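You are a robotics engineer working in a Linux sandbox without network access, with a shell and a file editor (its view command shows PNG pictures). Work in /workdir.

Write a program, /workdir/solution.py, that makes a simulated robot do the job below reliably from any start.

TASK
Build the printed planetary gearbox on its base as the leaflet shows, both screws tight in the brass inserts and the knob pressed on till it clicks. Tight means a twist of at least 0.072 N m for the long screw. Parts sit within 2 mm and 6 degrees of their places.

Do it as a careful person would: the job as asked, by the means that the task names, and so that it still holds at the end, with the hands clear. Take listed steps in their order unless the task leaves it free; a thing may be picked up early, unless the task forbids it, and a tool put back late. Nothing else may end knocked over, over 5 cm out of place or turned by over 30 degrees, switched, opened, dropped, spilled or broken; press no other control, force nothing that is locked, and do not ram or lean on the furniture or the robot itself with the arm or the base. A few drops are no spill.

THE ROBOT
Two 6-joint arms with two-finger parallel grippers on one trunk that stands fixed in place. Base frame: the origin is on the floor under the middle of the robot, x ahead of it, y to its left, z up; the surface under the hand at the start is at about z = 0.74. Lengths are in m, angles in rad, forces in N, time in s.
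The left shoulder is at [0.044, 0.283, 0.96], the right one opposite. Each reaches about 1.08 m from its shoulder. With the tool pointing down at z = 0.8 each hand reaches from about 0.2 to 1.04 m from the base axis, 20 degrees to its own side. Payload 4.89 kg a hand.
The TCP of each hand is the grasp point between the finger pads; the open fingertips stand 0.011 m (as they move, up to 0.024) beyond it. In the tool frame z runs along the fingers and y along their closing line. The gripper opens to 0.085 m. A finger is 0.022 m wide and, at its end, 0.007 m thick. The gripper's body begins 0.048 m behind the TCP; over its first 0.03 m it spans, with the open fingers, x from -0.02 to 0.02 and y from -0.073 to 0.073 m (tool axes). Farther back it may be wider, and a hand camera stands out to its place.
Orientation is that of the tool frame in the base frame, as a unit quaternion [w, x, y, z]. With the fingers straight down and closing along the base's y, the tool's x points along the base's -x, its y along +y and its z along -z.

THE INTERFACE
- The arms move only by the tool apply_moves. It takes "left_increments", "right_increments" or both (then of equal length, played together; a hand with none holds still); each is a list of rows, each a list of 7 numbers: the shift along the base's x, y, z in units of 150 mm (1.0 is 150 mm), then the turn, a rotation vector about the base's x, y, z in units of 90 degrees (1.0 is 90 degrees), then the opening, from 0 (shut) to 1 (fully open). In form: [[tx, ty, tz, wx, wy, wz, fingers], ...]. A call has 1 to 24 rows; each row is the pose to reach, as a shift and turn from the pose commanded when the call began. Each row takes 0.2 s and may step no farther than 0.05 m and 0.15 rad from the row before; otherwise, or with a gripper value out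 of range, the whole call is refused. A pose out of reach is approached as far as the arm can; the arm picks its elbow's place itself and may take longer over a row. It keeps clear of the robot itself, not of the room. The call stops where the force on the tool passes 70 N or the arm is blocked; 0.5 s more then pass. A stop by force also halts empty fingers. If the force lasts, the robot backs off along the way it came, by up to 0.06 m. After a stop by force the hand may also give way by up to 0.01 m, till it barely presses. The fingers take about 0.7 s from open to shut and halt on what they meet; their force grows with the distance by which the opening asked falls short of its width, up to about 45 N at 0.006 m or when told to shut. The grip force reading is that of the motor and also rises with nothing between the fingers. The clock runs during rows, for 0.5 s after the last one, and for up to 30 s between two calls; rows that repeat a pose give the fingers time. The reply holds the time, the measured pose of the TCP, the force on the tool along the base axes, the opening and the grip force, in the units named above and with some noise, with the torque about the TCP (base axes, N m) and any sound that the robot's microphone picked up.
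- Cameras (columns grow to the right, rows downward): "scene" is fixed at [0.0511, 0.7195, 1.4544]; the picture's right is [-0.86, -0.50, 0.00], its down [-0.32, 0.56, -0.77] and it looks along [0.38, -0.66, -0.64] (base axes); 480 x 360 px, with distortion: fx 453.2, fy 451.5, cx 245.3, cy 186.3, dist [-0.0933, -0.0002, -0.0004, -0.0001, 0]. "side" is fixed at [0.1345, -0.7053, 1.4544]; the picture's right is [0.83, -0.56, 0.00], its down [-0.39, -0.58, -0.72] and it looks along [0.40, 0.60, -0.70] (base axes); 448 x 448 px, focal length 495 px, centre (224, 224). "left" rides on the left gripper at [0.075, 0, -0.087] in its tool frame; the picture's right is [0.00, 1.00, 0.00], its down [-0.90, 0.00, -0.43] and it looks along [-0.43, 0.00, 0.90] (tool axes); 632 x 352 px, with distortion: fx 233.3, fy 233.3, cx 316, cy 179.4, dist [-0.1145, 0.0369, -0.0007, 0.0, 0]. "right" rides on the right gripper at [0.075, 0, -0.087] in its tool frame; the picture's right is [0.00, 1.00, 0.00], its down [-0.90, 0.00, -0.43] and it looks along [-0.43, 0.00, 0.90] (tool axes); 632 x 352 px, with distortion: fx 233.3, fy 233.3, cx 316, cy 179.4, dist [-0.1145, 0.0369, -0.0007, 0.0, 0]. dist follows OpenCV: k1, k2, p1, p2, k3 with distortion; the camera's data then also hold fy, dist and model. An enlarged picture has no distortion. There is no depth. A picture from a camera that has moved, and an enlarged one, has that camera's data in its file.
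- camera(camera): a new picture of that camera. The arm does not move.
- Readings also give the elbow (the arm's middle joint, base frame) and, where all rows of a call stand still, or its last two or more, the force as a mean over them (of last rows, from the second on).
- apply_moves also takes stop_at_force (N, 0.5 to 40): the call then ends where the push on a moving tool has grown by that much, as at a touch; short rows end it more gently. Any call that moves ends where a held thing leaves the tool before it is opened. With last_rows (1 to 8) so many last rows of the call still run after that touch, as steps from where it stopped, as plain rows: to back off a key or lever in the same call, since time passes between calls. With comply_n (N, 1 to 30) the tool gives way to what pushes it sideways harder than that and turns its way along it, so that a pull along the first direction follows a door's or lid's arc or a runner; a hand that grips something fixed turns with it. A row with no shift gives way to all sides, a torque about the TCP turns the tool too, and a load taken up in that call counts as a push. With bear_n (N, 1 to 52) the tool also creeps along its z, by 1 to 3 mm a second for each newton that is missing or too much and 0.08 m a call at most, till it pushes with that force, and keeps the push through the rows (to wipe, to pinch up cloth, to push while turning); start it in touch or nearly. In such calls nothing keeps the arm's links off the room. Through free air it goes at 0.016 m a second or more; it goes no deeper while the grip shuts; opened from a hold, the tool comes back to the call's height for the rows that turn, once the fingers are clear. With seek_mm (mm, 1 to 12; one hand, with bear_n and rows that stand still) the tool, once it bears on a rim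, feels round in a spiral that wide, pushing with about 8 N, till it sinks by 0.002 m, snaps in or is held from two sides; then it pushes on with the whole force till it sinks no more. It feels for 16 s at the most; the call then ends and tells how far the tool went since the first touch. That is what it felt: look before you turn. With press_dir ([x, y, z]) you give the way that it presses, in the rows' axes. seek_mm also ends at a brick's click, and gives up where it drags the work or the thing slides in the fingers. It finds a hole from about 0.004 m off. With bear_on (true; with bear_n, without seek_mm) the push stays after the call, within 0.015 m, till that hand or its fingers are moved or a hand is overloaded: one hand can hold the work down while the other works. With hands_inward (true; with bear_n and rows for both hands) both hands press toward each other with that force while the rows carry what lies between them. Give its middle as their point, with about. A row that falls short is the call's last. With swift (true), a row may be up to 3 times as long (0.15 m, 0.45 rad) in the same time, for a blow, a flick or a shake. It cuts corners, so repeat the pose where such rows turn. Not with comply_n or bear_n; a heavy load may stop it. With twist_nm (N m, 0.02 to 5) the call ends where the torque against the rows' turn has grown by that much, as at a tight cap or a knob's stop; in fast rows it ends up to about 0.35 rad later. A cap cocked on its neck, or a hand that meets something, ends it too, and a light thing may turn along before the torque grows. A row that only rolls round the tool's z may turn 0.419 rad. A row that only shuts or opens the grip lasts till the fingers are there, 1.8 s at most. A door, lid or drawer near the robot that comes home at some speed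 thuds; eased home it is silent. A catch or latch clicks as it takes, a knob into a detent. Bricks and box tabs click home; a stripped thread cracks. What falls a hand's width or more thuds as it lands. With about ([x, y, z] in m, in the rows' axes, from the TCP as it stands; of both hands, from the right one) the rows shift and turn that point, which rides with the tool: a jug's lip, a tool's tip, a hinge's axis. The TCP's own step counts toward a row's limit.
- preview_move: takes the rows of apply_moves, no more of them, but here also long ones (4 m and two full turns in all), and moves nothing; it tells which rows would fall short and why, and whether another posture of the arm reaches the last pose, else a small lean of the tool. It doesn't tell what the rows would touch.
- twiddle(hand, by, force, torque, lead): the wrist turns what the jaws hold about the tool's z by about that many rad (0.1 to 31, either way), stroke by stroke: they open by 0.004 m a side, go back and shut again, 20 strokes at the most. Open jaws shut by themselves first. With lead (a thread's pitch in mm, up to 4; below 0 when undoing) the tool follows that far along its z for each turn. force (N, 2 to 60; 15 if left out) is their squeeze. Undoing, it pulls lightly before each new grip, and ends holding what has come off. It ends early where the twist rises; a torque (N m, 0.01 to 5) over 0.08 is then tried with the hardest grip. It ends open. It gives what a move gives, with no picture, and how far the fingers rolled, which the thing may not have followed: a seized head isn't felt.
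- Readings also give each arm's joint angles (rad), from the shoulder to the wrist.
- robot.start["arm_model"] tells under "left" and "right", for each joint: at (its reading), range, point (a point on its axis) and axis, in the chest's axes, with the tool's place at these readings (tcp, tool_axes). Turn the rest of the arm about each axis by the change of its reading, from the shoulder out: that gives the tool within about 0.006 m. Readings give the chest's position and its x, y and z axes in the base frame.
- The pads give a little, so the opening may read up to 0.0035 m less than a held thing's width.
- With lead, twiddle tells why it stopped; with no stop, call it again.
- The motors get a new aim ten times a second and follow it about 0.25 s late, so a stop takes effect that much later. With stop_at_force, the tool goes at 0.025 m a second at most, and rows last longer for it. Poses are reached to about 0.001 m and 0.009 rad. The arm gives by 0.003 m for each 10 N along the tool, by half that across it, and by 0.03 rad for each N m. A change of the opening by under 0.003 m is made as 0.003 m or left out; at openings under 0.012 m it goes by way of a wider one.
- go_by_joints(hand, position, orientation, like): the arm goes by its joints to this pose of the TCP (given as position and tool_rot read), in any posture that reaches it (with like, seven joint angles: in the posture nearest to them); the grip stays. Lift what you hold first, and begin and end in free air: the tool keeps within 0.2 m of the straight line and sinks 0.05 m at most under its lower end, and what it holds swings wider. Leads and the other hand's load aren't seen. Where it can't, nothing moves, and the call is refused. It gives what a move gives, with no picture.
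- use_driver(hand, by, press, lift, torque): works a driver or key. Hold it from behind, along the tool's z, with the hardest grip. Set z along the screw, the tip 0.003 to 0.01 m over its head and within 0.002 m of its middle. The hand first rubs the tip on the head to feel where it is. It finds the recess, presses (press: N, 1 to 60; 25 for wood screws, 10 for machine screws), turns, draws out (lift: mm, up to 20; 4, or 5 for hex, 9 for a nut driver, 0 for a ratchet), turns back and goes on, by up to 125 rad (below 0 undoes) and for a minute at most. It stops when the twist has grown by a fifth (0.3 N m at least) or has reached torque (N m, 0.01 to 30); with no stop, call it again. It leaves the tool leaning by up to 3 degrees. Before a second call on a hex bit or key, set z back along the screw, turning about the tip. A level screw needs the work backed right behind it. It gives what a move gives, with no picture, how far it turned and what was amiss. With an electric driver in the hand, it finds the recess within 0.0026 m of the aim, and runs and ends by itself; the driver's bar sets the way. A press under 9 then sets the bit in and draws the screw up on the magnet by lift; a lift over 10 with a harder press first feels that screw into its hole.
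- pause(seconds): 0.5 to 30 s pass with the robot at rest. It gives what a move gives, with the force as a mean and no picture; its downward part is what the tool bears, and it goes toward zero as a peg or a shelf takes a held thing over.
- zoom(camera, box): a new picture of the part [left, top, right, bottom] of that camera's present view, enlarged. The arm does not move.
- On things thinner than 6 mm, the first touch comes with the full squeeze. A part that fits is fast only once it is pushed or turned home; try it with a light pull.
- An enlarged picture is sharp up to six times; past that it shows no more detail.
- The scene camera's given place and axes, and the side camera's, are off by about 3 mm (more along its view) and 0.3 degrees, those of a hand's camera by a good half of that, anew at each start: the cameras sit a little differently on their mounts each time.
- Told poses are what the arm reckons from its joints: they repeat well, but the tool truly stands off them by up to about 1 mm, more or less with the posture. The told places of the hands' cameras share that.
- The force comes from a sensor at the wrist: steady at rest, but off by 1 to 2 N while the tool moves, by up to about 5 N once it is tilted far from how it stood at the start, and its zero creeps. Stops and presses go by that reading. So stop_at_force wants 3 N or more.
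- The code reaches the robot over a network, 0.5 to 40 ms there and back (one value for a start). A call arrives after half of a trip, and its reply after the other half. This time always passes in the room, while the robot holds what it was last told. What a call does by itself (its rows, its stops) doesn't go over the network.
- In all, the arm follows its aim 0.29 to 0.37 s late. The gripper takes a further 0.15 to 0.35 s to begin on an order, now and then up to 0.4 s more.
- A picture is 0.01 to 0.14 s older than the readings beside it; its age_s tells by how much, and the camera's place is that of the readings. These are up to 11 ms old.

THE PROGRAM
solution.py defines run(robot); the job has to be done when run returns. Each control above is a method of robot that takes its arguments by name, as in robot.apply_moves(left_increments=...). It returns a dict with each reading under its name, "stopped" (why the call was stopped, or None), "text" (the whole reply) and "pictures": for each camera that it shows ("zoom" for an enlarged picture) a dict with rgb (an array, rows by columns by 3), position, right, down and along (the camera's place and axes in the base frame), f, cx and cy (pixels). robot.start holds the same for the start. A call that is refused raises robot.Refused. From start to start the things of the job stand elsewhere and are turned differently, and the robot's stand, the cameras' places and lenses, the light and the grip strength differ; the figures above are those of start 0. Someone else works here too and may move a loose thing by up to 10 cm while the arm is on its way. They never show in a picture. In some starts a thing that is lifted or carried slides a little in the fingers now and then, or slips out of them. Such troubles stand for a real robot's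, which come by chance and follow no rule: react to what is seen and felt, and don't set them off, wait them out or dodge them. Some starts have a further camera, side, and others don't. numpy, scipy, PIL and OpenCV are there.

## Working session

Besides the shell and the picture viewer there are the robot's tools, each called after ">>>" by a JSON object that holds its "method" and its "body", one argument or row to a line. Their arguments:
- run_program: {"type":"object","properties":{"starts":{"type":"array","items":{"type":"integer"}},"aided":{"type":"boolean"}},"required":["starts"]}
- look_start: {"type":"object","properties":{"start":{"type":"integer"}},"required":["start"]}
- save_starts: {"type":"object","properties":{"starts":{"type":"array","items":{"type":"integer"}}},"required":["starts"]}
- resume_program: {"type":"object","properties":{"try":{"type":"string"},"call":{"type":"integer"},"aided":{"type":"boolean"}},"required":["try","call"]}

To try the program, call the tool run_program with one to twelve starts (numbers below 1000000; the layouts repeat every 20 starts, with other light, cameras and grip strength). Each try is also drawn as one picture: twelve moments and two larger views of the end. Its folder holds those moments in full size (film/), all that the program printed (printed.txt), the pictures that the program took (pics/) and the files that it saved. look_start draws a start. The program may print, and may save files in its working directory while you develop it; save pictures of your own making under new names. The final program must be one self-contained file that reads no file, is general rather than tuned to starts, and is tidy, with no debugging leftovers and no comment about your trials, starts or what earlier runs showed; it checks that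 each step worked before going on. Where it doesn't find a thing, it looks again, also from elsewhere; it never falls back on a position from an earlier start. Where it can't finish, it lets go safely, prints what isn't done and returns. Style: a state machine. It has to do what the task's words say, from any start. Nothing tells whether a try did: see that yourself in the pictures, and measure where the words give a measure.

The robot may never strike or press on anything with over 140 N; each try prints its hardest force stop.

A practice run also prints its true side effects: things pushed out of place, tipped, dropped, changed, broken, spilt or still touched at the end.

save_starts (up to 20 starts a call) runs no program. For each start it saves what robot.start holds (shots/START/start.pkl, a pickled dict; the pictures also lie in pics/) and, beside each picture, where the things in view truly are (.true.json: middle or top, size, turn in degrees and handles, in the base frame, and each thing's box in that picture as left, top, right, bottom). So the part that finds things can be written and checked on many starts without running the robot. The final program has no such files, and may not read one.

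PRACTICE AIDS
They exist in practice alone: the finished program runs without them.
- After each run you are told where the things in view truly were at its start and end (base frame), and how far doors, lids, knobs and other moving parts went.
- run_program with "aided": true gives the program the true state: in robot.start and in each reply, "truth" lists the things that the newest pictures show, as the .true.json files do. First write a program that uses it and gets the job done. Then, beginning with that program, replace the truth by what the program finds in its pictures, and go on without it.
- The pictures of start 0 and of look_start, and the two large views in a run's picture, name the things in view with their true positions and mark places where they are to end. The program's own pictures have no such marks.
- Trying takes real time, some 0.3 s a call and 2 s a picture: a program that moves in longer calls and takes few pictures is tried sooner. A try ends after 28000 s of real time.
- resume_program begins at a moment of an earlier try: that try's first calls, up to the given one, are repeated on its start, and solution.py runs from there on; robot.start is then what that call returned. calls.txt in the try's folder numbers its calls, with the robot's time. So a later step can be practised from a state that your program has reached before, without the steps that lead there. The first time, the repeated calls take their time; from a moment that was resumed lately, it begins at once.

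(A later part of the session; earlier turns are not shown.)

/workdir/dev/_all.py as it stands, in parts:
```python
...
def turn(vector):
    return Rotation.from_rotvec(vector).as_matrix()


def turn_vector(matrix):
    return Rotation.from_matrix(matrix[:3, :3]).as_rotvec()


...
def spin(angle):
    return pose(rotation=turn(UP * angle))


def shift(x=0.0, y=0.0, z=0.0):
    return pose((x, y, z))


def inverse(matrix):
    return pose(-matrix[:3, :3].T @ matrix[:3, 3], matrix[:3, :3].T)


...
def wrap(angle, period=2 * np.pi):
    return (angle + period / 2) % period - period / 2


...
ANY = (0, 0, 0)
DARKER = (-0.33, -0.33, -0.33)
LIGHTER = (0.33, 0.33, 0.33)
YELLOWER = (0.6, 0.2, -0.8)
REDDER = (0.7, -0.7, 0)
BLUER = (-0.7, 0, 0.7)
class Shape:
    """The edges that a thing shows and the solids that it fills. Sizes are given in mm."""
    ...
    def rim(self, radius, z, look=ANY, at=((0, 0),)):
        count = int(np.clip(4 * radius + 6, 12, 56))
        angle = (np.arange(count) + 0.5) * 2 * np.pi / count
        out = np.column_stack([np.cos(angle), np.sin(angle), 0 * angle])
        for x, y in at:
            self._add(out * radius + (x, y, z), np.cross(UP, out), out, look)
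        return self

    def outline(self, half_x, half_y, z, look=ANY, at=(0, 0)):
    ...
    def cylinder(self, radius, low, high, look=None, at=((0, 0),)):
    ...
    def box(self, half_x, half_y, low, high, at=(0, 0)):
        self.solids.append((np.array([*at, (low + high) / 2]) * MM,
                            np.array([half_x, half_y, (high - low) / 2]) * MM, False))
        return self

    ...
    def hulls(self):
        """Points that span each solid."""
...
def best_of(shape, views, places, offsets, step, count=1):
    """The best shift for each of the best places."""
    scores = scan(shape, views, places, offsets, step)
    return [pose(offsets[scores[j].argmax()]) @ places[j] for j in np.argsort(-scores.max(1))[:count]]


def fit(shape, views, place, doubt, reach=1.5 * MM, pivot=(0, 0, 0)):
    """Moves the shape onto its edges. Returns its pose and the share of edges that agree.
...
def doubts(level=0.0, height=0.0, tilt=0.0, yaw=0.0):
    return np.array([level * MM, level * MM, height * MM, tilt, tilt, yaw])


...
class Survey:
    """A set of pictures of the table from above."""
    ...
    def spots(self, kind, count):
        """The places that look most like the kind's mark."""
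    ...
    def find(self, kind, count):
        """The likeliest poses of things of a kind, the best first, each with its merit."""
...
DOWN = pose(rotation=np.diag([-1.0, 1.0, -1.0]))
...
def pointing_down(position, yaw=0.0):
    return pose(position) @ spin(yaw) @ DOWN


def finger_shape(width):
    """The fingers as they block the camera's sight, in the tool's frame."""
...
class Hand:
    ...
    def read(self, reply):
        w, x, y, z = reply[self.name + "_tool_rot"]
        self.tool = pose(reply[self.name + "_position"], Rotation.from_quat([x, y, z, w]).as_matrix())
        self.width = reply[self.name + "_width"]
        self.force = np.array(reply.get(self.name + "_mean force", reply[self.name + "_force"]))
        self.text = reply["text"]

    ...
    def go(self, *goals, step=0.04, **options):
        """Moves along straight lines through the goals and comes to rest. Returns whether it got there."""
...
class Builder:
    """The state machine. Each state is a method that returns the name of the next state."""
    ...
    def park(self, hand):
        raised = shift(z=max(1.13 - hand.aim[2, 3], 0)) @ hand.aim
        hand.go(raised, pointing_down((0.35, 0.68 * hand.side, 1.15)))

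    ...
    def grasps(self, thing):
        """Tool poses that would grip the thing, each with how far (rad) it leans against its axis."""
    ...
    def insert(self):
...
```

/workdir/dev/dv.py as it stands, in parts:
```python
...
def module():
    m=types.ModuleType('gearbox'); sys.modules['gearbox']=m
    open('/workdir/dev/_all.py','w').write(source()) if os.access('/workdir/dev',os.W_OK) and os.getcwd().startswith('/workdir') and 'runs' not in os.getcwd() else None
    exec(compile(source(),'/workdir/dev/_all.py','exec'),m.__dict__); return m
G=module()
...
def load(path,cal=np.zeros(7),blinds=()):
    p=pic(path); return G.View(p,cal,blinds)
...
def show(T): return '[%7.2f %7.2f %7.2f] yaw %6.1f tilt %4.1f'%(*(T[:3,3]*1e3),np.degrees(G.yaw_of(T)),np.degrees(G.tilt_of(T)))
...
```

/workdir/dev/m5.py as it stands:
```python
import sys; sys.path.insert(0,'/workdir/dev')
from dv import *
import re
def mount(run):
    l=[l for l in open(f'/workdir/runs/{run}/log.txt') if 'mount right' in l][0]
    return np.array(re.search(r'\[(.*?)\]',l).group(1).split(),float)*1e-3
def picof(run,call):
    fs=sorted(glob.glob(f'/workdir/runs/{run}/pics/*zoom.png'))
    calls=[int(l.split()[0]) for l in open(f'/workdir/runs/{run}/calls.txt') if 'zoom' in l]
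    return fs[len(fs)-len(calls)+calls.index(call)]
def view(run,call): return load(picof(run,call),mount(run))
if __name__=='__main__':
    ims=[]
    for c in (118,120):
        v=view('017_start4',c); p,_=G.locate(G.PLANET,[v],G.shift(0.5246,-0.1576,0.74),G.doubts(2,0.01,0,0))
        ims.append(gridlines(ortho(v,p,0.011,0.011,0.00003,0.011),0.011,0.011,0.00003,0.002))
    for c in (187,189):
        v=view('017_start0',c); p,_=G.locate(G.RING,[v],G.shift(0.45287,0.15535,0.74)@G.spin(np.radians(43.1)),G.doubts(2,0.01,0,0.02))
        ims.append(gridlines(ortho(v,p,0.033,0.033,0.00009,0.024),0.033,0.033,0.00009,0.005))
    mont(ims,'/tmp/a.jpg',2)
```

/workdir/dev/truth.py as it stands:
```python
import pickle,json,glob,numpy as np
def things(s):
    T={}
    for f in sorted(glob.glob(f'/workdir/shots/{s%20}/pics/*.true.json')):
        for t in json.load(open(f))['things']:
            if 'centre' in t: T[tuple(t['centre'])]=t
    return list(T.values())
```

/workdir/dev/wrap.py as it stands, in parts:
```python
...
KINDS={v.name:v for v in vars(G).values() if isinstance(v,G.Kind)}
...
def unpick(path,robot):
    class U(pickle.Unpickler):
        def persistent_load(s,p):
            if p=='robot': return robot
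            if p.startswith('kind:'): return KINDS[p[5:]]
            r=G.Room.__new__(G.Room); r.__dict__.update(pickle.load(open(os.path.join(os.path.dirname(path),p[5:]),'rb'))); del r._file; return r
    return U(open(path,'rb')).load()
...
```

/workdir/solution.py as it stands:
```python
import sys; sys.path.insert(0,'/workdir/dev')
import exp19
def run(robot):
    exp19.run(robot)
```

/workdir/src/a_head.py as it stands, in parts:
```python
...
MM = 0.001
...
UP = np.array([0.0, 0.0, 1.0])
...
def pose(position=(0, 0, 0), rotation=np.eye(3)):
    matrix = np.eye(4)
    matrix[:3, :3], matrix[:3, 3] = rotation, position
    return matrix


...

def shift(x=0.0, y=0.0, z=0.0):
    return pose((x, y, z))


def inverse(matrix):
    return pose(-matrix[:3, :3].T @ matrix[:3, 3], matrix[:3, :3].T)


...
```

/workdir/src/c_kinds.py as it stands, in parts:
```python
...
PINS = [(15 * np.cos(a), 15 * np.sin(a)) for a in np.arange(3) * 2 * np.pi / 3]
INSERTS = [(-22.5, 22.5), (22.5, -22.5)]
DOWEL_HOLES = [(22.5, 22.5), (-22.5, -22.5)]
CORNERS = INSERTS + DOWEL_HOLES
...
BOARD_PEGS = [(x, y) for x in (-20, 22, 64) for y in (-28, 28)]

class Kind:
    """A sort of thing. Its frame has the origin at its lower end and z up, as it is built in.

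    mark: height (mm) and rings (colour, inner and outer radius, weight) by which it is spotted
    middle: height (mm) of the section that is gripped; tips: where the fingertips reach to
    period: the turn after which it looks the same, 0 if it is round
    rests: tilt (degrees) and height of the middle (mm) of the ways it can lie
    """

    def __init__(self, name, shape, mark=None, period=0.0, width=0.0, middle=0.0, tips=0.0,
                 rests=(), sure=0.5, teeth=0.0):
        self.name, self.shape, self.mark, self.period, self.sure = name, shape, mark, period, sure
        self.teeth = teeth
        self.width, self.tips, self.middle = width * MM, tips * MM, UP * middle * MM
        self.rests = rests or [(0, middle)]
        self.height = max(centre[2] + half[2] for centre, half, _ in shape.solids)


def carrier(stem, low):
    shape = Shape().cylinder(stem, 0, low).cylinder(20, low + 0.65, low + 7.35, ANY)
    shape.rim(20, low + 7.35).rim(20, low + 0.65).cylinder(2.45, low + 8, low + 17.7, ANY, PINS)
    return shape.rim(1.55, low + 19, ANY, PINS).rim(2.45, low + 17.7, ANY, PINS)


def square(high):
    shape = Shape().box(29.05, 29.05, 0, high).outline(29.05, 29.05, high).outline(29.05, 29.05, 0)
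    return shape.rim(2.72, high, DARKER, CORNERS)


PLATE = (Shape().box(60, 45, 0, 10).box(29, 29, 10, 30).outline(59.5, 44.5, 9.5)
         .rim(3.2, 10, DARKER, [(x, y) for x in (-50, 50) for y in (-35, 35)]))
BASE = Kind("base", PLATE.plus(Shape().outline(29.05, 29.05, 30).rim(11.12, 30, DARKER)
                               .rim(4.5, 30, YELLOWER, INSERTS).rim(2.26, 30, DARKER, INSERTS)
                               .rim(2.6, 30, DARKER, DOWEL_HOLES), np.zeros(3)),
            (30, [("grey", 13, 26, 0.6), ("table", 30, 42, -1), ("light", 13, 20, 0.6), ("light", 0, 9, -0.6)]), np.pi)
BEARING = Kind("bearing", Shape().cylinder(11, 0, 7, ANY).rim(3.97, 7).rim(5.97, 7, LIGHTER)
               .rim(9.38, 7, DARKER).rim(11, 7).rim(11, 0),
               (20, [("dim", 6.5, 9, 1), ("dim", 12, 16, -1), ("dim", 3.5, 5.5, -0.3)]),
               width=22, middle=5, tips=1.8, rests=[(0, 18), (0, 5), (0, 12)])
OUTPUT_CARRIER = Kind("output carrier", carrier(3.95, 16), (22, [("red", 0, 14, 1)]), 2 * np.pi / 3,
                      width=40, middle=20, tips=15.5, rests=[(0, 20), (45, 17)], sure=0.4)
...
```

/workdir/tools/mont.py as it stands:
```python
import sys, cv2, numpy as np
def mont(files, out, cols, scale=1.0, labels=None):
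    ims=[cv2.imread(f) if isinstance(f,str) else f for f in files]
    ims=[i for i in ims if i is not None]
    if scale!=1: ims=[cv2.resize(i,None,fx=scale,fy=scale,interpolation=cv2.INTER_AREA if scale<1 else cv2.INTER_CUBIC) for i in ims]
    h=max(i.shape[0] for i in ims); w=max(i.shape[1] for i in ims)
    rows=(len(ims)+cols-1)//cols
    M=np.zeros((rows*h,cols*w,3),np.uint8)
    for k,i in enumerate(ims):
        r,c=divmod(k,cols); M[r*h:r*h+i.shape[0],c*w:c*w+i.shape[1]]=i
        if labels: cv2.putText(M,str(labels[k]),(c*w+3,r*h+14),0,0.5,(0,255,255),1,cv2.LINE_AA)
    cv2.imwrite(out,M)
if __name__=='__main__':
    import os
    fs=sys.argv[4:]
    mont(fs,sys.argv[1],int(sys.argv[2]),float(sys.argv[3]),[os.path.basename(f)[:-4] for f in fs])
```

View /workdir/v/a.jpg

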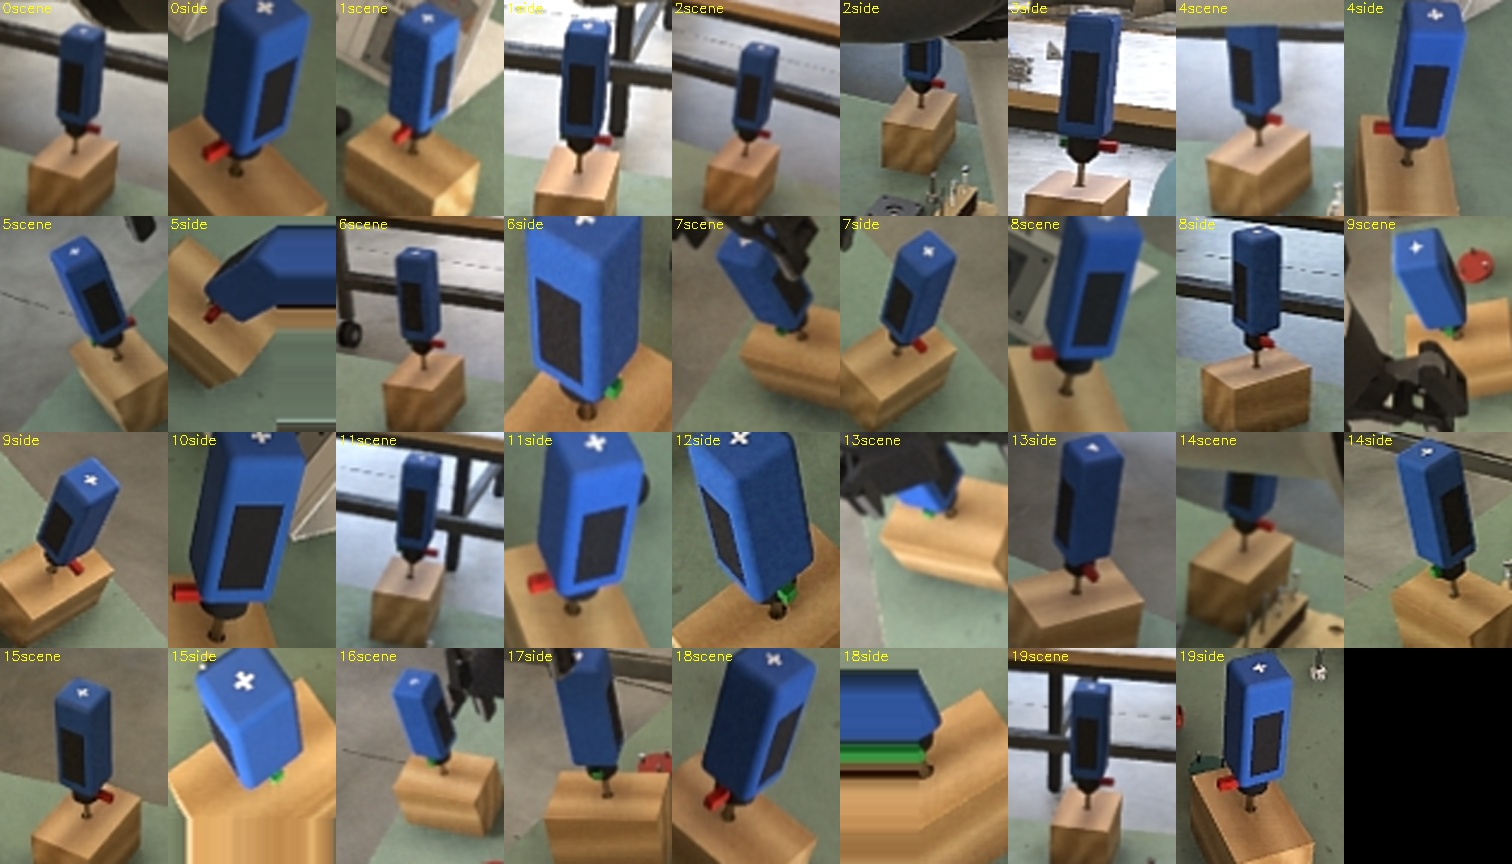

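```bash
cd /workdir
python - <<'E'
import re
s=open('/workdir/src/a_head.py').read()
s=s.replace("    return pose(-matrix[:3, :3].T @ matrix[:3, 3], matrix[:3, :3].T)\n","    return np.linalg.inv(matrix)\n")
open('/workdir/src/a_head.py','w').write(s)
E
cat dev/t_survey.py; cat > /tmp/s11.py <<'E'
import sys,time; sys.path.insert(0,'/workdir/dev')
from dv import *
fs=sorted(glob.glob('/workdir/runs/018_start11/pics/*zoom.png'))[:8]
S=G.Survey([load(f) for f in fs])
print([(np.round(p[:2]*1e3),round(float(m),2)) for p,m in S.spots(G.BASE,5)])
for p,m in S.find(G.BASE,2): print(show(p),m)
mont(fs,'v/a.jpg',2,0.8)
E
python /tmp/s11.py; for r in 017_start0 017_start4 017_start7 017_start8 018_start0 018_start2 018_start8 018_start4 018_start7; do awk '/== check/{n=$0; sub(/.*\[/,"",n); sub(/\].*/,"",n)} /^    check /{print n" |",$(NF-7),$(NF-6),$(NF-5),$(NF-4),$(NF-2),$(NF-1),$NF}' runs/$r/log.txt; done | python -c "
import sys,collections,re
d=collections.defaultdict(list)
for l in sys.stdin:
    n,r=l.split('|'); r=r.split(); d[re.sub(r' \d( of)?','',n,1)].append('%s/%s/%s'%(r[3],r[1],r[6]))
for k,v in d.items(): print(k,' '.join(v[:12]))"
```

```text
import sys,time; sys.path.insert(0,'/workdir/dev')
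from dv import *
from gearbox import *
from truth import things
KK={'base':(BASE,1,'base'),'bearing':(BEARING,2,'bearing'),'oc':(OUTPUT_CARRIER,1,'output'),'mc':(MIDDLE_CARRIER,1,'middle'),'planet':(PLANET,6,'planet'),'ring':(RING,2,'ring'),'sun':(SUN,1,'sun'),'cover':(COVER,1,'cover'),'knob':(KNOB,1,'knob'),'rack':(RACK,1,'rack'),'driver':(DRIVER,1,'driver')}
names=sys.argv[2].split(',') if len(sys.argv)>2 else list(KK)
dirs=sorted(glob.glob(sys.argv[1]))
SS=[(d,Survey([load(f) for f in sorted(glob.glob(d+'/pics/*_zoom.png'))[:8]])) for d in dirs]
ims=[];lab=[]
for n in names:
    K,cnt,tn=KK[n]; out=[]; t0=time.time()
    for d,S in SS:
        s=int(d.split('start')[-1])
        F=S.find(K,cnt); T=np.array([t['centre'] for t in things(s) if tn in t['name']]).reshape(-1,3)
        o=[]
        for p,q in F[:cnt]:
            c=carry(p,UP*K.height/2); e=np.linalg.norm(T[:,:2]-c[:2],axis=1).min()*1e3 if len(T) else -1
            o.append('%2.0f'%(q*100)+('' if e<5 else '!%.0f'%e)+('t%.0f'%np.degrees(tilt_of(p)) if tilt_of(p)>0.05 else ''))
        out.append('%d:'%s+' '.join(o)+'/%2.0f'%(F[cnt][1]*100 if len(F)>cnt else 0))
        if F:
            p=F[min(cnt,len(F))-1][0]; ims.append(overlay(S.nearest(carry(p,UP*K.height))[0],K.shape,p,crop=140,k=3))
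        else: ims.append(np.zeros((140,140,3),np.uint8))
        lab.append(s)
    print(n,'%.1fs'%((time.time()-t0)/len(SS)),' | '.join(out))
mont(ims,'v/o.png',min(len(SS),10),labels=lab)
[(array([ 805., -126.]), 0.92), (array([796., -37.]), 0.91), (array([781., 152.]), 0.9), (array([789.,  57.]), 0.9), (array([396., -66.]), 0.89)]
[ 396.42  -64.16  739.87] yaw   96.5 tilt  0.0 1.0081807968787673
[ 807.69 -125.31  739.39] yaw   47.7 tilt  0.0 0.526840843883321
[ 795.15  -37.27  739.76] yaw  175.4 tilt  0.0 0.4992903642070208
[ 788.82   57.66  740.70] yaw   38.0 tilt  0.0 0.49684407242065376
[ 775.28  150.86  740.43] yaw    6.0 tilt  0.0 0.48632134864971577
the bearing in the base  1.00/0.0/0.40 1.00/0.2/0.04 1.00/0.1/0.35 0.99/0.1/0.30 1.00/0.7/-0.68 1.00/0.0/0.17 1.00/0.1/0.26 1.00/0.4/0.13
the output carrier  0.79/0.3/-0.23 0.86/0.1/0.17 0.82/0.2/-0.08 0.84/0.3/0.05 0.80/0.3/0.14 0.79/0.1/-0.06 0.86/0.2/-0.25 0.81/0.3/-0.23
planet stage 1  0.75/0.4/-0.23 0.92/0.1/0.54 0.87/0.3/-0.16 0.93/0.4/0.80 0.96/0.3/-0.61 0.98/0.3/0.37 0.98/0.3/0.65 1.00/0.8/-0.09 0.79/0.4/0.64 0.91/0.3/0.06 0.98/0.4/0.22 0.87/0.7/-0.98
dowel  0.71/0.1/0.14 0.72/0.2/0.24 0.61/0.1/1.04 0.72/0.1/0.34 0.71/0.2/0.77 0.75/0.1/0.51 0.71/0.1/-0.18 0.77/0.2/0.54 0.74/0.3/0.62 0.76/0.2/0.08 0.72/0.1/0.50 0.72/0.1/0.81
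the lower ring  0.93/0.1/-0.26 0.94/0.1/-0.34 0.96/0.1/-0.23
the middle carrier  0.75/0.4/0.06 0.74/0.1/-0.00 0.76/0.2/0.29
planet stage 2  0.87/0.3/-0.08 0.82/0.1/0.58 0.95/0.1/0.64 0.98/0.1/0.48 0.97/0.0/0.90 0.94/0.9/-0.91 0.97/0.2/0.24 0.92/0.6/-0.24 0.97/0.3/0.53
the upper ring  0.92/0.2/-0.29 0.89/0.1/0.06
the sun gear  0.81/0.3/0.83 0.66/0.2/-0.30
the cover  0.87/0.2/-0.16 0.90/0.1/-0.12
the bearing in the cover  0.99/0.6/0.25 0.97/0.1/0.27
screw  0.22/0.1/-0.19 0.31/0.1/-0.16 0.74/0.2/0.13 0.77/0.4/0.05
the knob  0.40/0.3/1.48 0.47/0.3/1.70<string>:5: DeprecationWarning: 'count' is passed as positional argument
```

View /workdir/v/a.jpg

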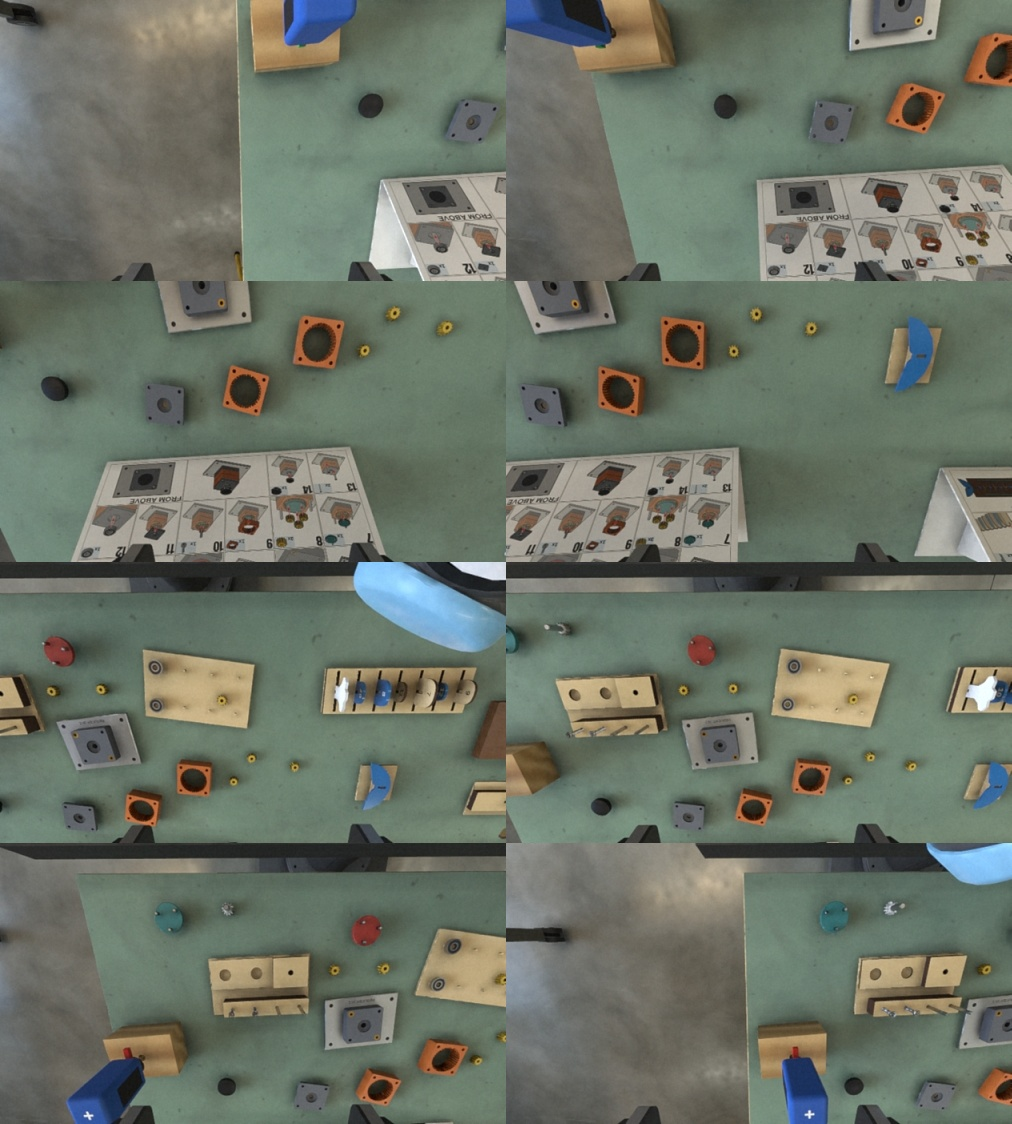

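```bash
cd /workdir; cat > dev/exp21.py <<'E'
import sys, os, json; sys.path.insert(0,'/workdir/dev')
from dv import G, np
from gearbox import *
def run(robot):
    B=G.Builder(robot); out=[]; hand=B.right
    hand.go(shift(z=1.12-hand.aim[2,3])@hand.aim); B.park(B.left)
    hand.go(pointing_down((0.42,-0.1,1.0)))
    def prev(poses):
        rows=[[*((p[:3,3]-hand.aim[:3,3])/0.15),*(turn_vector(p@inverse(hand.aim))/(np.pi/2)),1] for p in poses]
        return robot.preview_move(right_increments=np.array(rows).tolist()).get('right hand would fall short','')
    def sweep(tag,xs,ys,leans,yaws,z=0.77):
        for lean in leans:
            for yaw in yaws:
                for x in xs:
                    for y in ys:
                        p=pose((x,y,z),turn([0,lean,0]))@spin(yaw)@DOWN
                        out.append((tag,lean,yaw,x,y,prev([p@shift(z=-0.08),p])))
    xs=(0.16,0.2,0.24,0.28,0.32)
    sweep('A',xs,np.arange(-0.55,0.46,0.05).round(2),(0,),(0,))
    sweep('A',xs,np.arange(-0.55,-0.1,0.05).round(2),(0.25,0.5),(0,))
    sweep('A',xs,np.arange(-0.55,-0.1,0.05).round(2),(0,),(1.57,-1.57))
    sweep('Ahigh',xs,np.arange(-0.55,0.46,0.1).round(2),(0,),(0,),0.9)
    for tag,p in (('B',(0.2,0.8,1.2)),('C',(0.45,0.85,1.2))):
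        B.left.go(pointing_down(p)); print(tag,B.left.tool[:3,3]); robot.camera(camera='scene')
        sweep(tag,xs+(0.36,0.42),np.arange(0.1,0.46,0.05).round(2),(0,),(0,))
    json.dump(out,open('reach.json','w'))
E
cp dev/exp21.py solution.py; python -c "import solution"
```

```text
(no output)
```

>>> {"method": "run_program", "body": {
  "starts": [11]
}}

```text
start 11: the program ran to its end; ended at 20 s after 459 calls; force stops 0; side effects: none; picture: runs/021_start11/film.png
truly, at the start (base frame, m): gearbox base middle [0.398, -0.063, 0.755], turned -84.0 degrees; planet gear middle [0.472, 0.166, 0.746], turned 74.0 degrees; planet gear middle [0.31, -0.039, 0.746], turned 70.0 degrees; planet gear middle [0.444, 0.277, 0.746], turned 149.0 degrees; planet gear middle [0.427, 0.199, 0.746], turned -17.0 degrees; planet gear middle [0.312, -0.117, 0.746], turned 72.0 degrees; planet gear middle [0.327, 0.152, 0.752], turned -172.0 degrees; ball bearing middle [0.278, 0.055, 0.756], turned -97.0 degrees; ball bearing middle [0.333, 0.048, 0.756], turned -97.0 degrees; output carrier middle [0.256, -0.081, 0.757], turned 104.0 degrees; middle carrier middle [0.238, -0.369, 0.756], turned 128.0 degrees; sun gear middle [0.226, -0.284, 0.761], turned 82.0 degrees; dowel pin middle [0.363, -0.175, 0.785], turned -88.0 degrees; dowel pin middle [0.364, -0.21, 0.785], turned -88.0 degrees; ring gear middle [0.526, -0.009, 0.752], turned -105.0 degrees; ring gear middle [0.463, 0.095, 0.752], turned 173.0 degrees
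truly, at the end (base frame, m): gearbox base middle [0.398, -0.063, 0.755], turned -84.0 degrees; planet gear middle [0.472, 0.166, 0.746], turned 74.0 degrees; planet gear middle [0.31, -0.039, 0.746], turned 70.0 degrees; planet gear middle [0.444, 0.277, 0.746], turned 149.0 degrees; planet gear middle [0.427, 0.199, 0.746], turned -17.0 degrees; planet gear middle [0.312, -0.117, 0.746], turned 72.0 degrees; planet gear middle [0.327, 0.152, 0.752], turned -172.0 degrees; ball bearing middle [0.278, 0.055, 0.756], turned -97.0 degrees; ball bearing middle [0.333, 0.048, 0.756], turned -97.0 degrees; output carrier middle [0.256, -0.081, 0.757], turned 104.0 degrees; middle carrier middle [0.238, -0.369, 0.756], turned 128.0 degrees; sun gear middle [0.226, -0.284, 0.761], turned 82.0 degrees; dowel pin middle [0.363, -0.175, 0.785], turned -88.0 degrees; dowel pin middle [0.364, -0.21, 0.785], turned -88.0 degrees; ring gear middle [0.526, -0.009, 0.752], turned -105.0 degrees; ring gear middle [0.463, 0.095, 0.752], turned 173.0 degrees
B [0.1996 0.7999 1.2008]
C [0.4499 0.8501 1.1998]
```

```bash
cd /workdir; python - <<'E'
import json,collections,re
o=json.load(open('runs/021_start11/reach.json')); g=collections.defaultdict(dict); why=collections.Counter()
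for tag,lean,yaw,x,y,t in o:
    c='.' if not t else 'O' if 'other arm' in t else 'B' if 'body' in t else 'S' if 'itself' in t else '?'
    if t and not t.startswith('row 1'): c=c.lower()
    g[(tag,lean,yaw)][(x,y)]=c; why[re.sub(r'[\d.]+','#',t)[:170]]+=1
for k,d in g.items():
    xs=sorted({x for x,y in d}); ys=sorted({y for x,y in d}); print(k,'y',ys[0],ys[-1],' '.join('%.2f:'%x+''.join(d[x,y] for y in ys) for x in xs))
for w,n in why.most_common(6): print(n,w)
E
```

```text
('A', 0, 0) y -0.55 0.45 0.16:BBBBBBBbbbbbbbbbOOOOO 0.20:BBBBBBBb........OOOOO 0.24:BBBBBBb.........OOOOO 0.28:bbbBbb...........OOOO 0.32:.bbbb............OOOO
('A', 0.25, 0) y -0.55 -0.15 0.16:BBBBBBBbb 0.20:bbbBBbb.. 0.24:.bbbb.... 0.28:......... 0.32:.........
('A', 0.5, 0) y -0.55 -0.15 0.16:bbbbBbbbb 0.20:.bbb..... 0.24:......... 0.28:......... 0.32:.........
('A', 0, 1.57) y -0.55 -0.15 0.16:BBBBBBBbb 0.20:BBBBBBBbb 0.24:BBBBBBb.. 0.28:bbBBbb... 0.32:.bbbb....
('A', 0, -1.57) y -0.55 -0.15 0.16:BBBBBBBbb 0.20:BBBBBBBbb 0.24:BBBBBBb.. 0.28:bbBBbb... 0.32:.bbbb....
('Ahigh', 0, 0) y -0.55 0.45 0.16:BBBb...OOOO 0.20:BBB.....OOO 0.24:.Bb.....OOO 0.28:........oOO 0.32:.........O?
('B', 0, 0) y 0.1 0.45 0.16:bbbbOOOO 0.20:....OOOO 0.24:....OOOO 0.28:.....OOO 0.32:.....OOO 0.36:......OO 0.42:.......?
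('C', 0, 0) y 0.1 0.45 0.16:bbbOOOOO 0.20:...OOOOO 0.24:...OOOOO 0.28:....OOOO 0.32:....OOOO 0.36:.......? 0.42:.......?
209 
45 row #, # (row #: the arm would meet the robot's body; short by # m and # rad; no clear posture reaches the last pose from here)
44 row #, # (row #: the arm would meet the other arm; short by # m and # rad; no clear posture reaches the last pose from here)
34 row # (row #: the arm would meet the robot's body; short by # m and # rad; no clear posture reaches the last pose from here)
29 row #, # (row #: the arm would meet the other arm; short by # m and # rad; no clear posture reaches the last pose from here; it does with the tool turned by [#, #, #] rad
20 row #, # (row #: the arm would meet the robot's body; short by # m and # rad; another posture of the arm reaches the last pose)
```

```bash
cd /workdir
cat > /tmp/ds.py <<'E'
import sys; sys.path.insert(0,'/workdir/dev')
from m5 import *
import wrap
out=[]
for r in sorted(glob.glob('/workdir/runs/01[78]_*')+glob.glob('/workdir/runs/020_*')):
    run=os.path.basename(r)
    for f in sorted(glob.glob(r+'/state*.pkl')):
        try: s,B,n=wrap.unpick(f,None)
        except Exception as e: continue
        if s=='carry' and B.grasp is not None:
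            R=B.grasp[:3,:3]
            if np.abs(R.T@R-np.eye(3)).max()>1e-4: continue
            try: out.append((run,n,B.part.kind.name,picof(run,n),B.hand.mount,B.hand.tool,B.hand.width,B.grasp))
            except ValueError: pass
pickle.dump(out,open('/workdir/dev/grasps.pkl','wb')); print(len(out))
E
python /tmp/ds.py; cat > /tmp/gz.py <<'E'
import sys,collections; sys.path.insert(0,'/workdir/dev')
from dv import *
from gearbox import *
import wrap as W
res=collections.defaultdict(list)
for run,n,name,f,mount,tool,width,grasp in pickle.load(open('/workdir/dev/grasps.pkl','rb')):
    K=W.KINDS[name]; v=load(f,mount,[(finger_shape(width),tool)]); held=tool@grasp
    p0,s0=fit(K.shape,[v],held,doubts(1,0.3,0.03,0.1 if K.period else 0),pivot=K.middle)
    p,s=fit(K.shape,[v],held,doubts(2,5,0.03,0.1 if K.period else 0),pivot=K.middle)
    d=(inverse(tool)@p-inverse(tool)@p0)[:3,3]*1e3
    res[name].append((-d[2],d[0],s0,s))
    if s0<0.35: print('  low',run,n,name,round(s0,2))
for k,a in res.items():
    a=np.array(a); a=a[a[:,2]>0.2]; print('%-15s n=%d dz %.2f+-%.2f [%.1f %.1f] dx %.2f+-%.2f share %.2f (min %.2f) -> %.2f'%(k,len(a),a[:,0].mean(),a[:,0].std(),a[:,0].min(),a[:,0].max(),a[:,1].mean(),a[:,1].std(),a[:,2].mean(),a[:,2].min(),a[:,3].mean()))
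E
python /tmp/gz.py
```

```text
149
  low 020_start8 405 ring 0.07
bearing         n=16 dz 0.01+-0.03 [-0.0 0.1] dx 0.00+-0.02 share 0.98 (min 0.94) -> 0.98
output carrier  n=12 dz -0.03+-0.21 [-0.2 0.6] dx -0.03+-0.21 share 0.75 (min 0.55) -> 0.77
planet          n=51 dz 0.24+-0.33 [-0.6 1.6] dx 0.21+-0.29 share 0.82 (min 0.68) -> 0.82
dowel           n=26 dz -0.16+-0.24 [-0.7 0.4] dx -0.06+-0.10 share 0.72 (min 0.54) -> 0.72
ring            n=22 dz -0.00+-0.01 [-0.0 0.0] dx -0.00+-0.01 share 0.89 (min 0.82) -> 0.89
middle carrier  n=5 dz 0.02+-0.09 [-0.1 0.1] dx 0.01+-0.04 share 0.71 (min 0.65) -> 0.72
sun gear        n=2 dz 0.28+-0.01 [0.3 0.3] dx 0.28+-0.18 share 0.61 (min 0.60) -> 0.63
cover           n=4 dz 0.01+-0.02 [-0.0 0.0] dx 0.00+-0.01 share 0.90 (min 0.90) -> 0.90
screw           n=8 dz 0.24+-0.26 [-0.2 0.7] dx 0.18+-0.22 share 0.72 (min 0.67) -> 0.71
knob            n=2 dz 0.05+-0.11 [-0.1 0.2] dx 0.04+-0.11 share 0.65 (min 0.64) -> 0.66
```

```bash
cd /workdir; cp -r src dev/src_old; python - <<'E'
def sub(f,a,b):
    s=open(f).read(); assert s.count(a)==1,(f,a,s.count(a)); open(f,'w').write(s.replace(a,b))
f='src/a_head.py'
sub(f,'''def shift(x=0.0''','''def lean(angle):
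    return pose(rotation=turn([0, angle, 0]))


def shift(x=0.0''')
f='src/c_kinds.py'
s=open(f).read()
s=s[:s.index('class Kind:')]+'''class Kind:
    """A sort of thing. Its frame has the origin at its lower end and z up, as it is built in. Sizes in mm.

    mark: height and rings (colour, inner and outer radius, weight) by which it is spotted
    period: the turn after which it looks the same, 0 if it is round
    width, middle: size and height of the section that is gripped; tips: where the fingertips reach to
    rests: tilt (degrees) and height of the ground under it, for the ways in which it is laid out
    falls: tilts at which it may lie after a fall
    sure: the share of its edges that must agree with a picture
    teeth: the height of a gear's upper face
    """

    def __init__(self, name, shape, mark=None, period=0.0, width=0.0, middle=0.0, tips=0.0,
                 rests=((0, 0),), falls=(), either_way=False, sure=0.5, teeth=0.0):
        self.name, self.shape, self.mark, self.period = name, shape, mark, period
        self.width, self.middle, self.tips = width * MM, UP * middle * MM, tips * MM
        self.rests, self.falls, self.either_way, self.sure, self.teeth = rests, falls, either_way, sure, teeth
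        self.hull = np.vstack(shape.hulls())
        self.height = self.hull[:, 2].max()
        self.size = np.ptp(self.hull, axis=0).max()
        self.stands = self.height < 0.05


def carrier(stem, low):
    shape = Shape().cylinder(stem, 0, low).cylinder(20, low + 0.65, low + 7.35, ANY)
    shape.rim(20, low + 7.35).rim(20, low + 0.65).cylinder(2.45, low + 8, low + 17.7, ANY, PINS)
    return shape.rim(1.55, low + 19, ANY, PINS).rim(2.45, low + 17.7, ANY, PINS)


def square(high):
    shape = Shape().box(29.05, 29.05, 0, high).outline(29.05, 29.05, high).outline(29.05, 29.05, 0)
    return shape.rim(2.72, high, DARKER, CORNERS).rim(2.72, 0, DARKER, CORNERS)


BASE = Kind("base", Shape().box(60, 45, 0, 10).box(29, 29, 10, 30).outline(59.5, 44.5, 9.5)
            .rim(3.2, 10, DARKER, [(x, y) for x in (-50, 50) for y in (-35, 35)])
            .outline(29.05, 29.05, 30).rim(11.12, 30, DARKER).rim(4.5, 30, YELLOWER, INSERTS)
            .rim(2.26, 30, DARKER, INSERTS).rim(2.6, 30, DARKER, DOWEL_HOLES),
            (30, [("grey", 13, 26, 0.6), ("table", 30, 42, -1), ("light", 13, 20, 0.6), ("light", 0, 9, -0.6)]),
            np.pi, sure=0.3)
BEARING = Kind("bearing", Shape().cylinder(11, 0, 7, ANY).rim(3.97, 7).rim(5.97, 7, LIGHTER).rim(9.38, 7, DARKER)
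               .rim(11, 7).rim(11, 0).rim(3.97, 0).rim(5.97, 0, LIGHTER).rim(9.38, 0, DARKER),
               (20, [("dim", 6.5, 9, 1), ("dim", 12, 16, -1), ("dim", 3.5, 5.5, -0.3)]),
               width=22, middle=5, tips=1.8, rests=[(0, 13), (0, 0), (0, 6)], falls=(18, 35, 65, 90),
               either_way=True)
OUTPUT_CARRIER = Kind("output carrier", carrier(3.95, 16), (22, [("red", 0, 14, 1)]), 2 * np.pi / 3,
                      width=40, middle=20, tips=15.5, rests=[(0, 0), (45, 0)], falls=(25, 90, 120, 180), sure=0.4)
MIDDLE_CARRIER = Kind("middle carrier", carrier(8.6, 13), (20, [("teal", 0, 14, 1)]), 2 * np.pi / 3,
                      width=40, middle=17, tips=14.5, rests=[(0, 0), (49, 0)], falls=(25, 90, 120, 180), sure=0.4)
PLANET = Kind("planet", Shape().cylinder(6, 0, 12).cylinder(8.5, 2, 10, YELLOWER).rim(2.59, 12, DARKER)
              .rim(6.03, 12, LIGHTER).rim(2.59, 0, DARKER).rim(6.03, 0, LIGHTER),
              (13, [("yellow", 3, 7, 1), ("yellow", 12, 16, -1)]),
              width=17, middle=7, tips=3, rests=[(0, 0), (0, 6)], falls=(15, 30, 50, 70, 90), either_way=True,
              teeth=12)
RING = Kind("ring", square(24).rim(23.9, 24, DARKER).rim(23.9, 0, DARKER),
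            (24, [("orange", 25, 29, 1), ("orange", 38, 44, -1)]), np.pi / 2,
            width=58, middle=15, tips=8, falls=(12, 30, 90), either_way=True)
SUN = Kind("sun gear", Shape().cylinder(8.6, 0, 10).cylinder(3.95, 13, 40.7, ANY).rim(2.8, 42)
           .rim(3.95, 40.7).rim(5.9, 11.6),
           (11, [("pale", 0, 7, 1), ("table", 13, 18, 0.7), ("all", 13, 18, -0.7)]),
           width=8, middle=30, tips=20, falls=(25, 70, 85, 98), sure=0.35, teeth=12)
COVER = Kind("cover", square(8).rim(11.16, 8, DARKER).rim(4.4, 4).rim(4.4, 0),
             (18, [("grey", 12, 26, 1), ("table", 38, 44, 0.3), ("all", 38, 44, -0.3)]), np.pi / 2,
             width=58, middle=4, tips=0.8, rests=[(0, 10), (0, 0)], falls=(12, 28, 180))
KNOB = Kind("knob", Shape().cylinder(9, 0, 11).cylinder(17, 11.1, 21.05, DARKER).rim(17, 21.05, DARKER)
            .rim(17, 11.1, DARKER),
            (20, [("black", 0, 14, 1), ("black", 21, 26, -1)]),
            width=34, middle=16, tips=10.5, falls=(25, 54, 90, 180), sure=0.35)
DOWEL = Kind("dowel", Shape().cylinder(2.5, 3, 75, ANY).rim(1.4, 78).rim(2.5, 75).rim(1.4, 0),
             width=5, middle=65, tips=52, falls=(72, 81, 90), either_way=True, sure=0.3)
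SCREW = Kind("screw", Shape().cylinder(2.5, 1, 61, ANY).cylinder(4.5, 61, 64, ANY).rim(4.5, 64)
             .rim(4.5, 61).rim(3.6, 65).rim(1.7, 0),
             width=9, middle=62.5, tips=58, falls=(70, 79, 88, 97, 106), sure=0.3)
DRIVER = Kind("driver", Shape().box(21, 21, 112, 222).box(16, 16, 222, 226).cylinder(14, 90, 112)
              .cylinder(3.0, 9, 90, ANY).rim(3.0, 9).outline(20.5, 20.5, 222, BLUER)
              .outline(5.1, 1.15, 226, LIGHTER).outline(1.15, 5.1, 226, LIGHTER),
              (226, [("blue", 7, 18, 1), ("blue", 0, 2, -0.5)]), np.pi / 2,
              width=42, middle=200, tips=180, rests=[(0, 9)], falls=(80, 90), sure=0.3)
BLOCK = Kind("block", Shape().box(52.5, 35, 0, 70).outline(52.5, 35, 70, REDDER).rim(5, 70, DARKER),
             period=np.pi, sure=0.3)
RACK = Kind("rack", Shape().box(67.5, 12, 0, 36).outline(67.5, 12.1, 36, LIGHTER)
            .box(27, 22, 0, 22, (-40.4, -50)).outline(27, 22, 22, LIGHTER, (-40.4, -50))
            .rim(4, 22, DARKER, [(-40.4, -50)]).box(50, 23, 0, 12, (38, -50))
            .rim(9.05, 12, DARKER, [(12.5, -50), (62.5, -50)]).box(79, 45, 0, 6, (9, -30)),
            (22, [("light", 0, 3, -0.6), ("light", 6, 10, 0.6), ("wood", 7, 18, 0.6), ("all", 7, 18, -0.6)],
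             (-40.4, -50)), 2 * np.pi)
BOARD = Kind("board", Shape().box(85, 50, 0, 6).outline(85, 50, 6, REDDER)
             .cylinder(2.5, 6, 14, at=BOARD_PEGS).cylinder(8, 6, 13, at=[(-62, -28), (-62, 28)])
             .cylinder(3.5, 13, 18, at=[(-62, -28), (-62, 28)]), period=2 * np.pi, sure=0.3)


'''
s=s.replace("rests=[(0, 0), (0, 6)], falls=(15, 30, 50, 70, 90), either_way=True,\n              teeth=12","rests=[(0, 0), (0, 6)], falls=(15, 30, 50, 70, 90),\n              either_way=True, teeth=12")
open(f,'w').write(s)
E
cat > /tmp/cmp.py <<'E'
import sys,collections; sys.path.insert(0,'/workdir/dev')
from dv import *
from gearbox import *
old=Shape().cylinder(6, 0, 12).cylinder(8.6, 1, 10).rim(2.59, 12, DARKER).rim(6.03, 12, LIGHTER)
D=[]
for run,n,name,f,mount,tool,width,grasp in pickle.load(open('/workdir/dev/grasps.pkl','rb')):
    v=load(f,mount,[(finger_shape(width),tool)]); held=tool@grasp
    if name=='planet':
        a=fit(old,[v],held,doubts(0.6,5,0.03,0),pivot=PLANET.middle); b=fit(PLANET.shape,[v],held,doubts(0.6,5,0.03,0),pivot=PLANET.middle)
        D.append([*(a[0]-b[0])[:3,3]*1e3,a[1],b[1]])
    if name=='ring' and (run,n) in (('020_start8',405),) or (name=='ring' and run.endswith('start4')):
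        offs=np.array([tool[:3,:3]@(x,0,z) for x in np.arange(-6,7)*MM for z in np.arange(-3,15)*MM])
        st=best_of(RING.shape,[v],[held],offs,1*MM)[0]; p,s=fit(RING.shape,[v],st,doubts(2,5,0.1,0.1),pivot=RING.middle)
        print(run,n,'slide in tool frame',(inverse(tool)@p-grasp)[:3,3]*1e3,np.degrees(turn_vector(inverse(tool)@p@inverse(grasp))),s)
D=np.array(D); print(D.mean(0),D.std(0))
for run,n in (('020_start4',199),('018_start4',0)):
    print([l.strip()[:100] for l in open(f'/workdir/runs/{run}/log.txt') if 'measure_grasp' in l and 'share 0.0' in l][:2])
E
python /tmp/cmp.py
```

```text
018_start4 190 slide in tool frame [-0.0057 -0.0002  0.0373] [ 0.0029 -0.0062  0.0075] 0.9117647058823529
020_start4 197 slide in tool frame [ 0.0103  0.0032 -0.0167] [-0.0084  0.0119 -0.0035] 0.9250426641288436
020_start8 405 slide in tool frame [-0.0258 -0.0681  9.6823] [ 0.7511 -0.7315 -0.1914] 0.9294117647058824
[ 0.0005 -0.0004 -0.0001  0.8204  0.8058] [0.0031 0.0015 0.0033 0.0445 0.0543]
['measure_grasp  #199 [ 431.41 -116.70  873.13] yaw   73.3 tilt  0.6 share 0.05  moved  0.17  0.29  0.', 'measure_grasp  #201 [ 431.22 -116.10  873.11] yaw   73.4 tilt  2.3 share 0.09  moved -0.19  0.59 -0.']
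['measure_grasp  #192 [ 431.18 -117.75  872.68] yaw   75.2 tilt  0.5 share 0.07  moved -0.10  0.04  0.']
```

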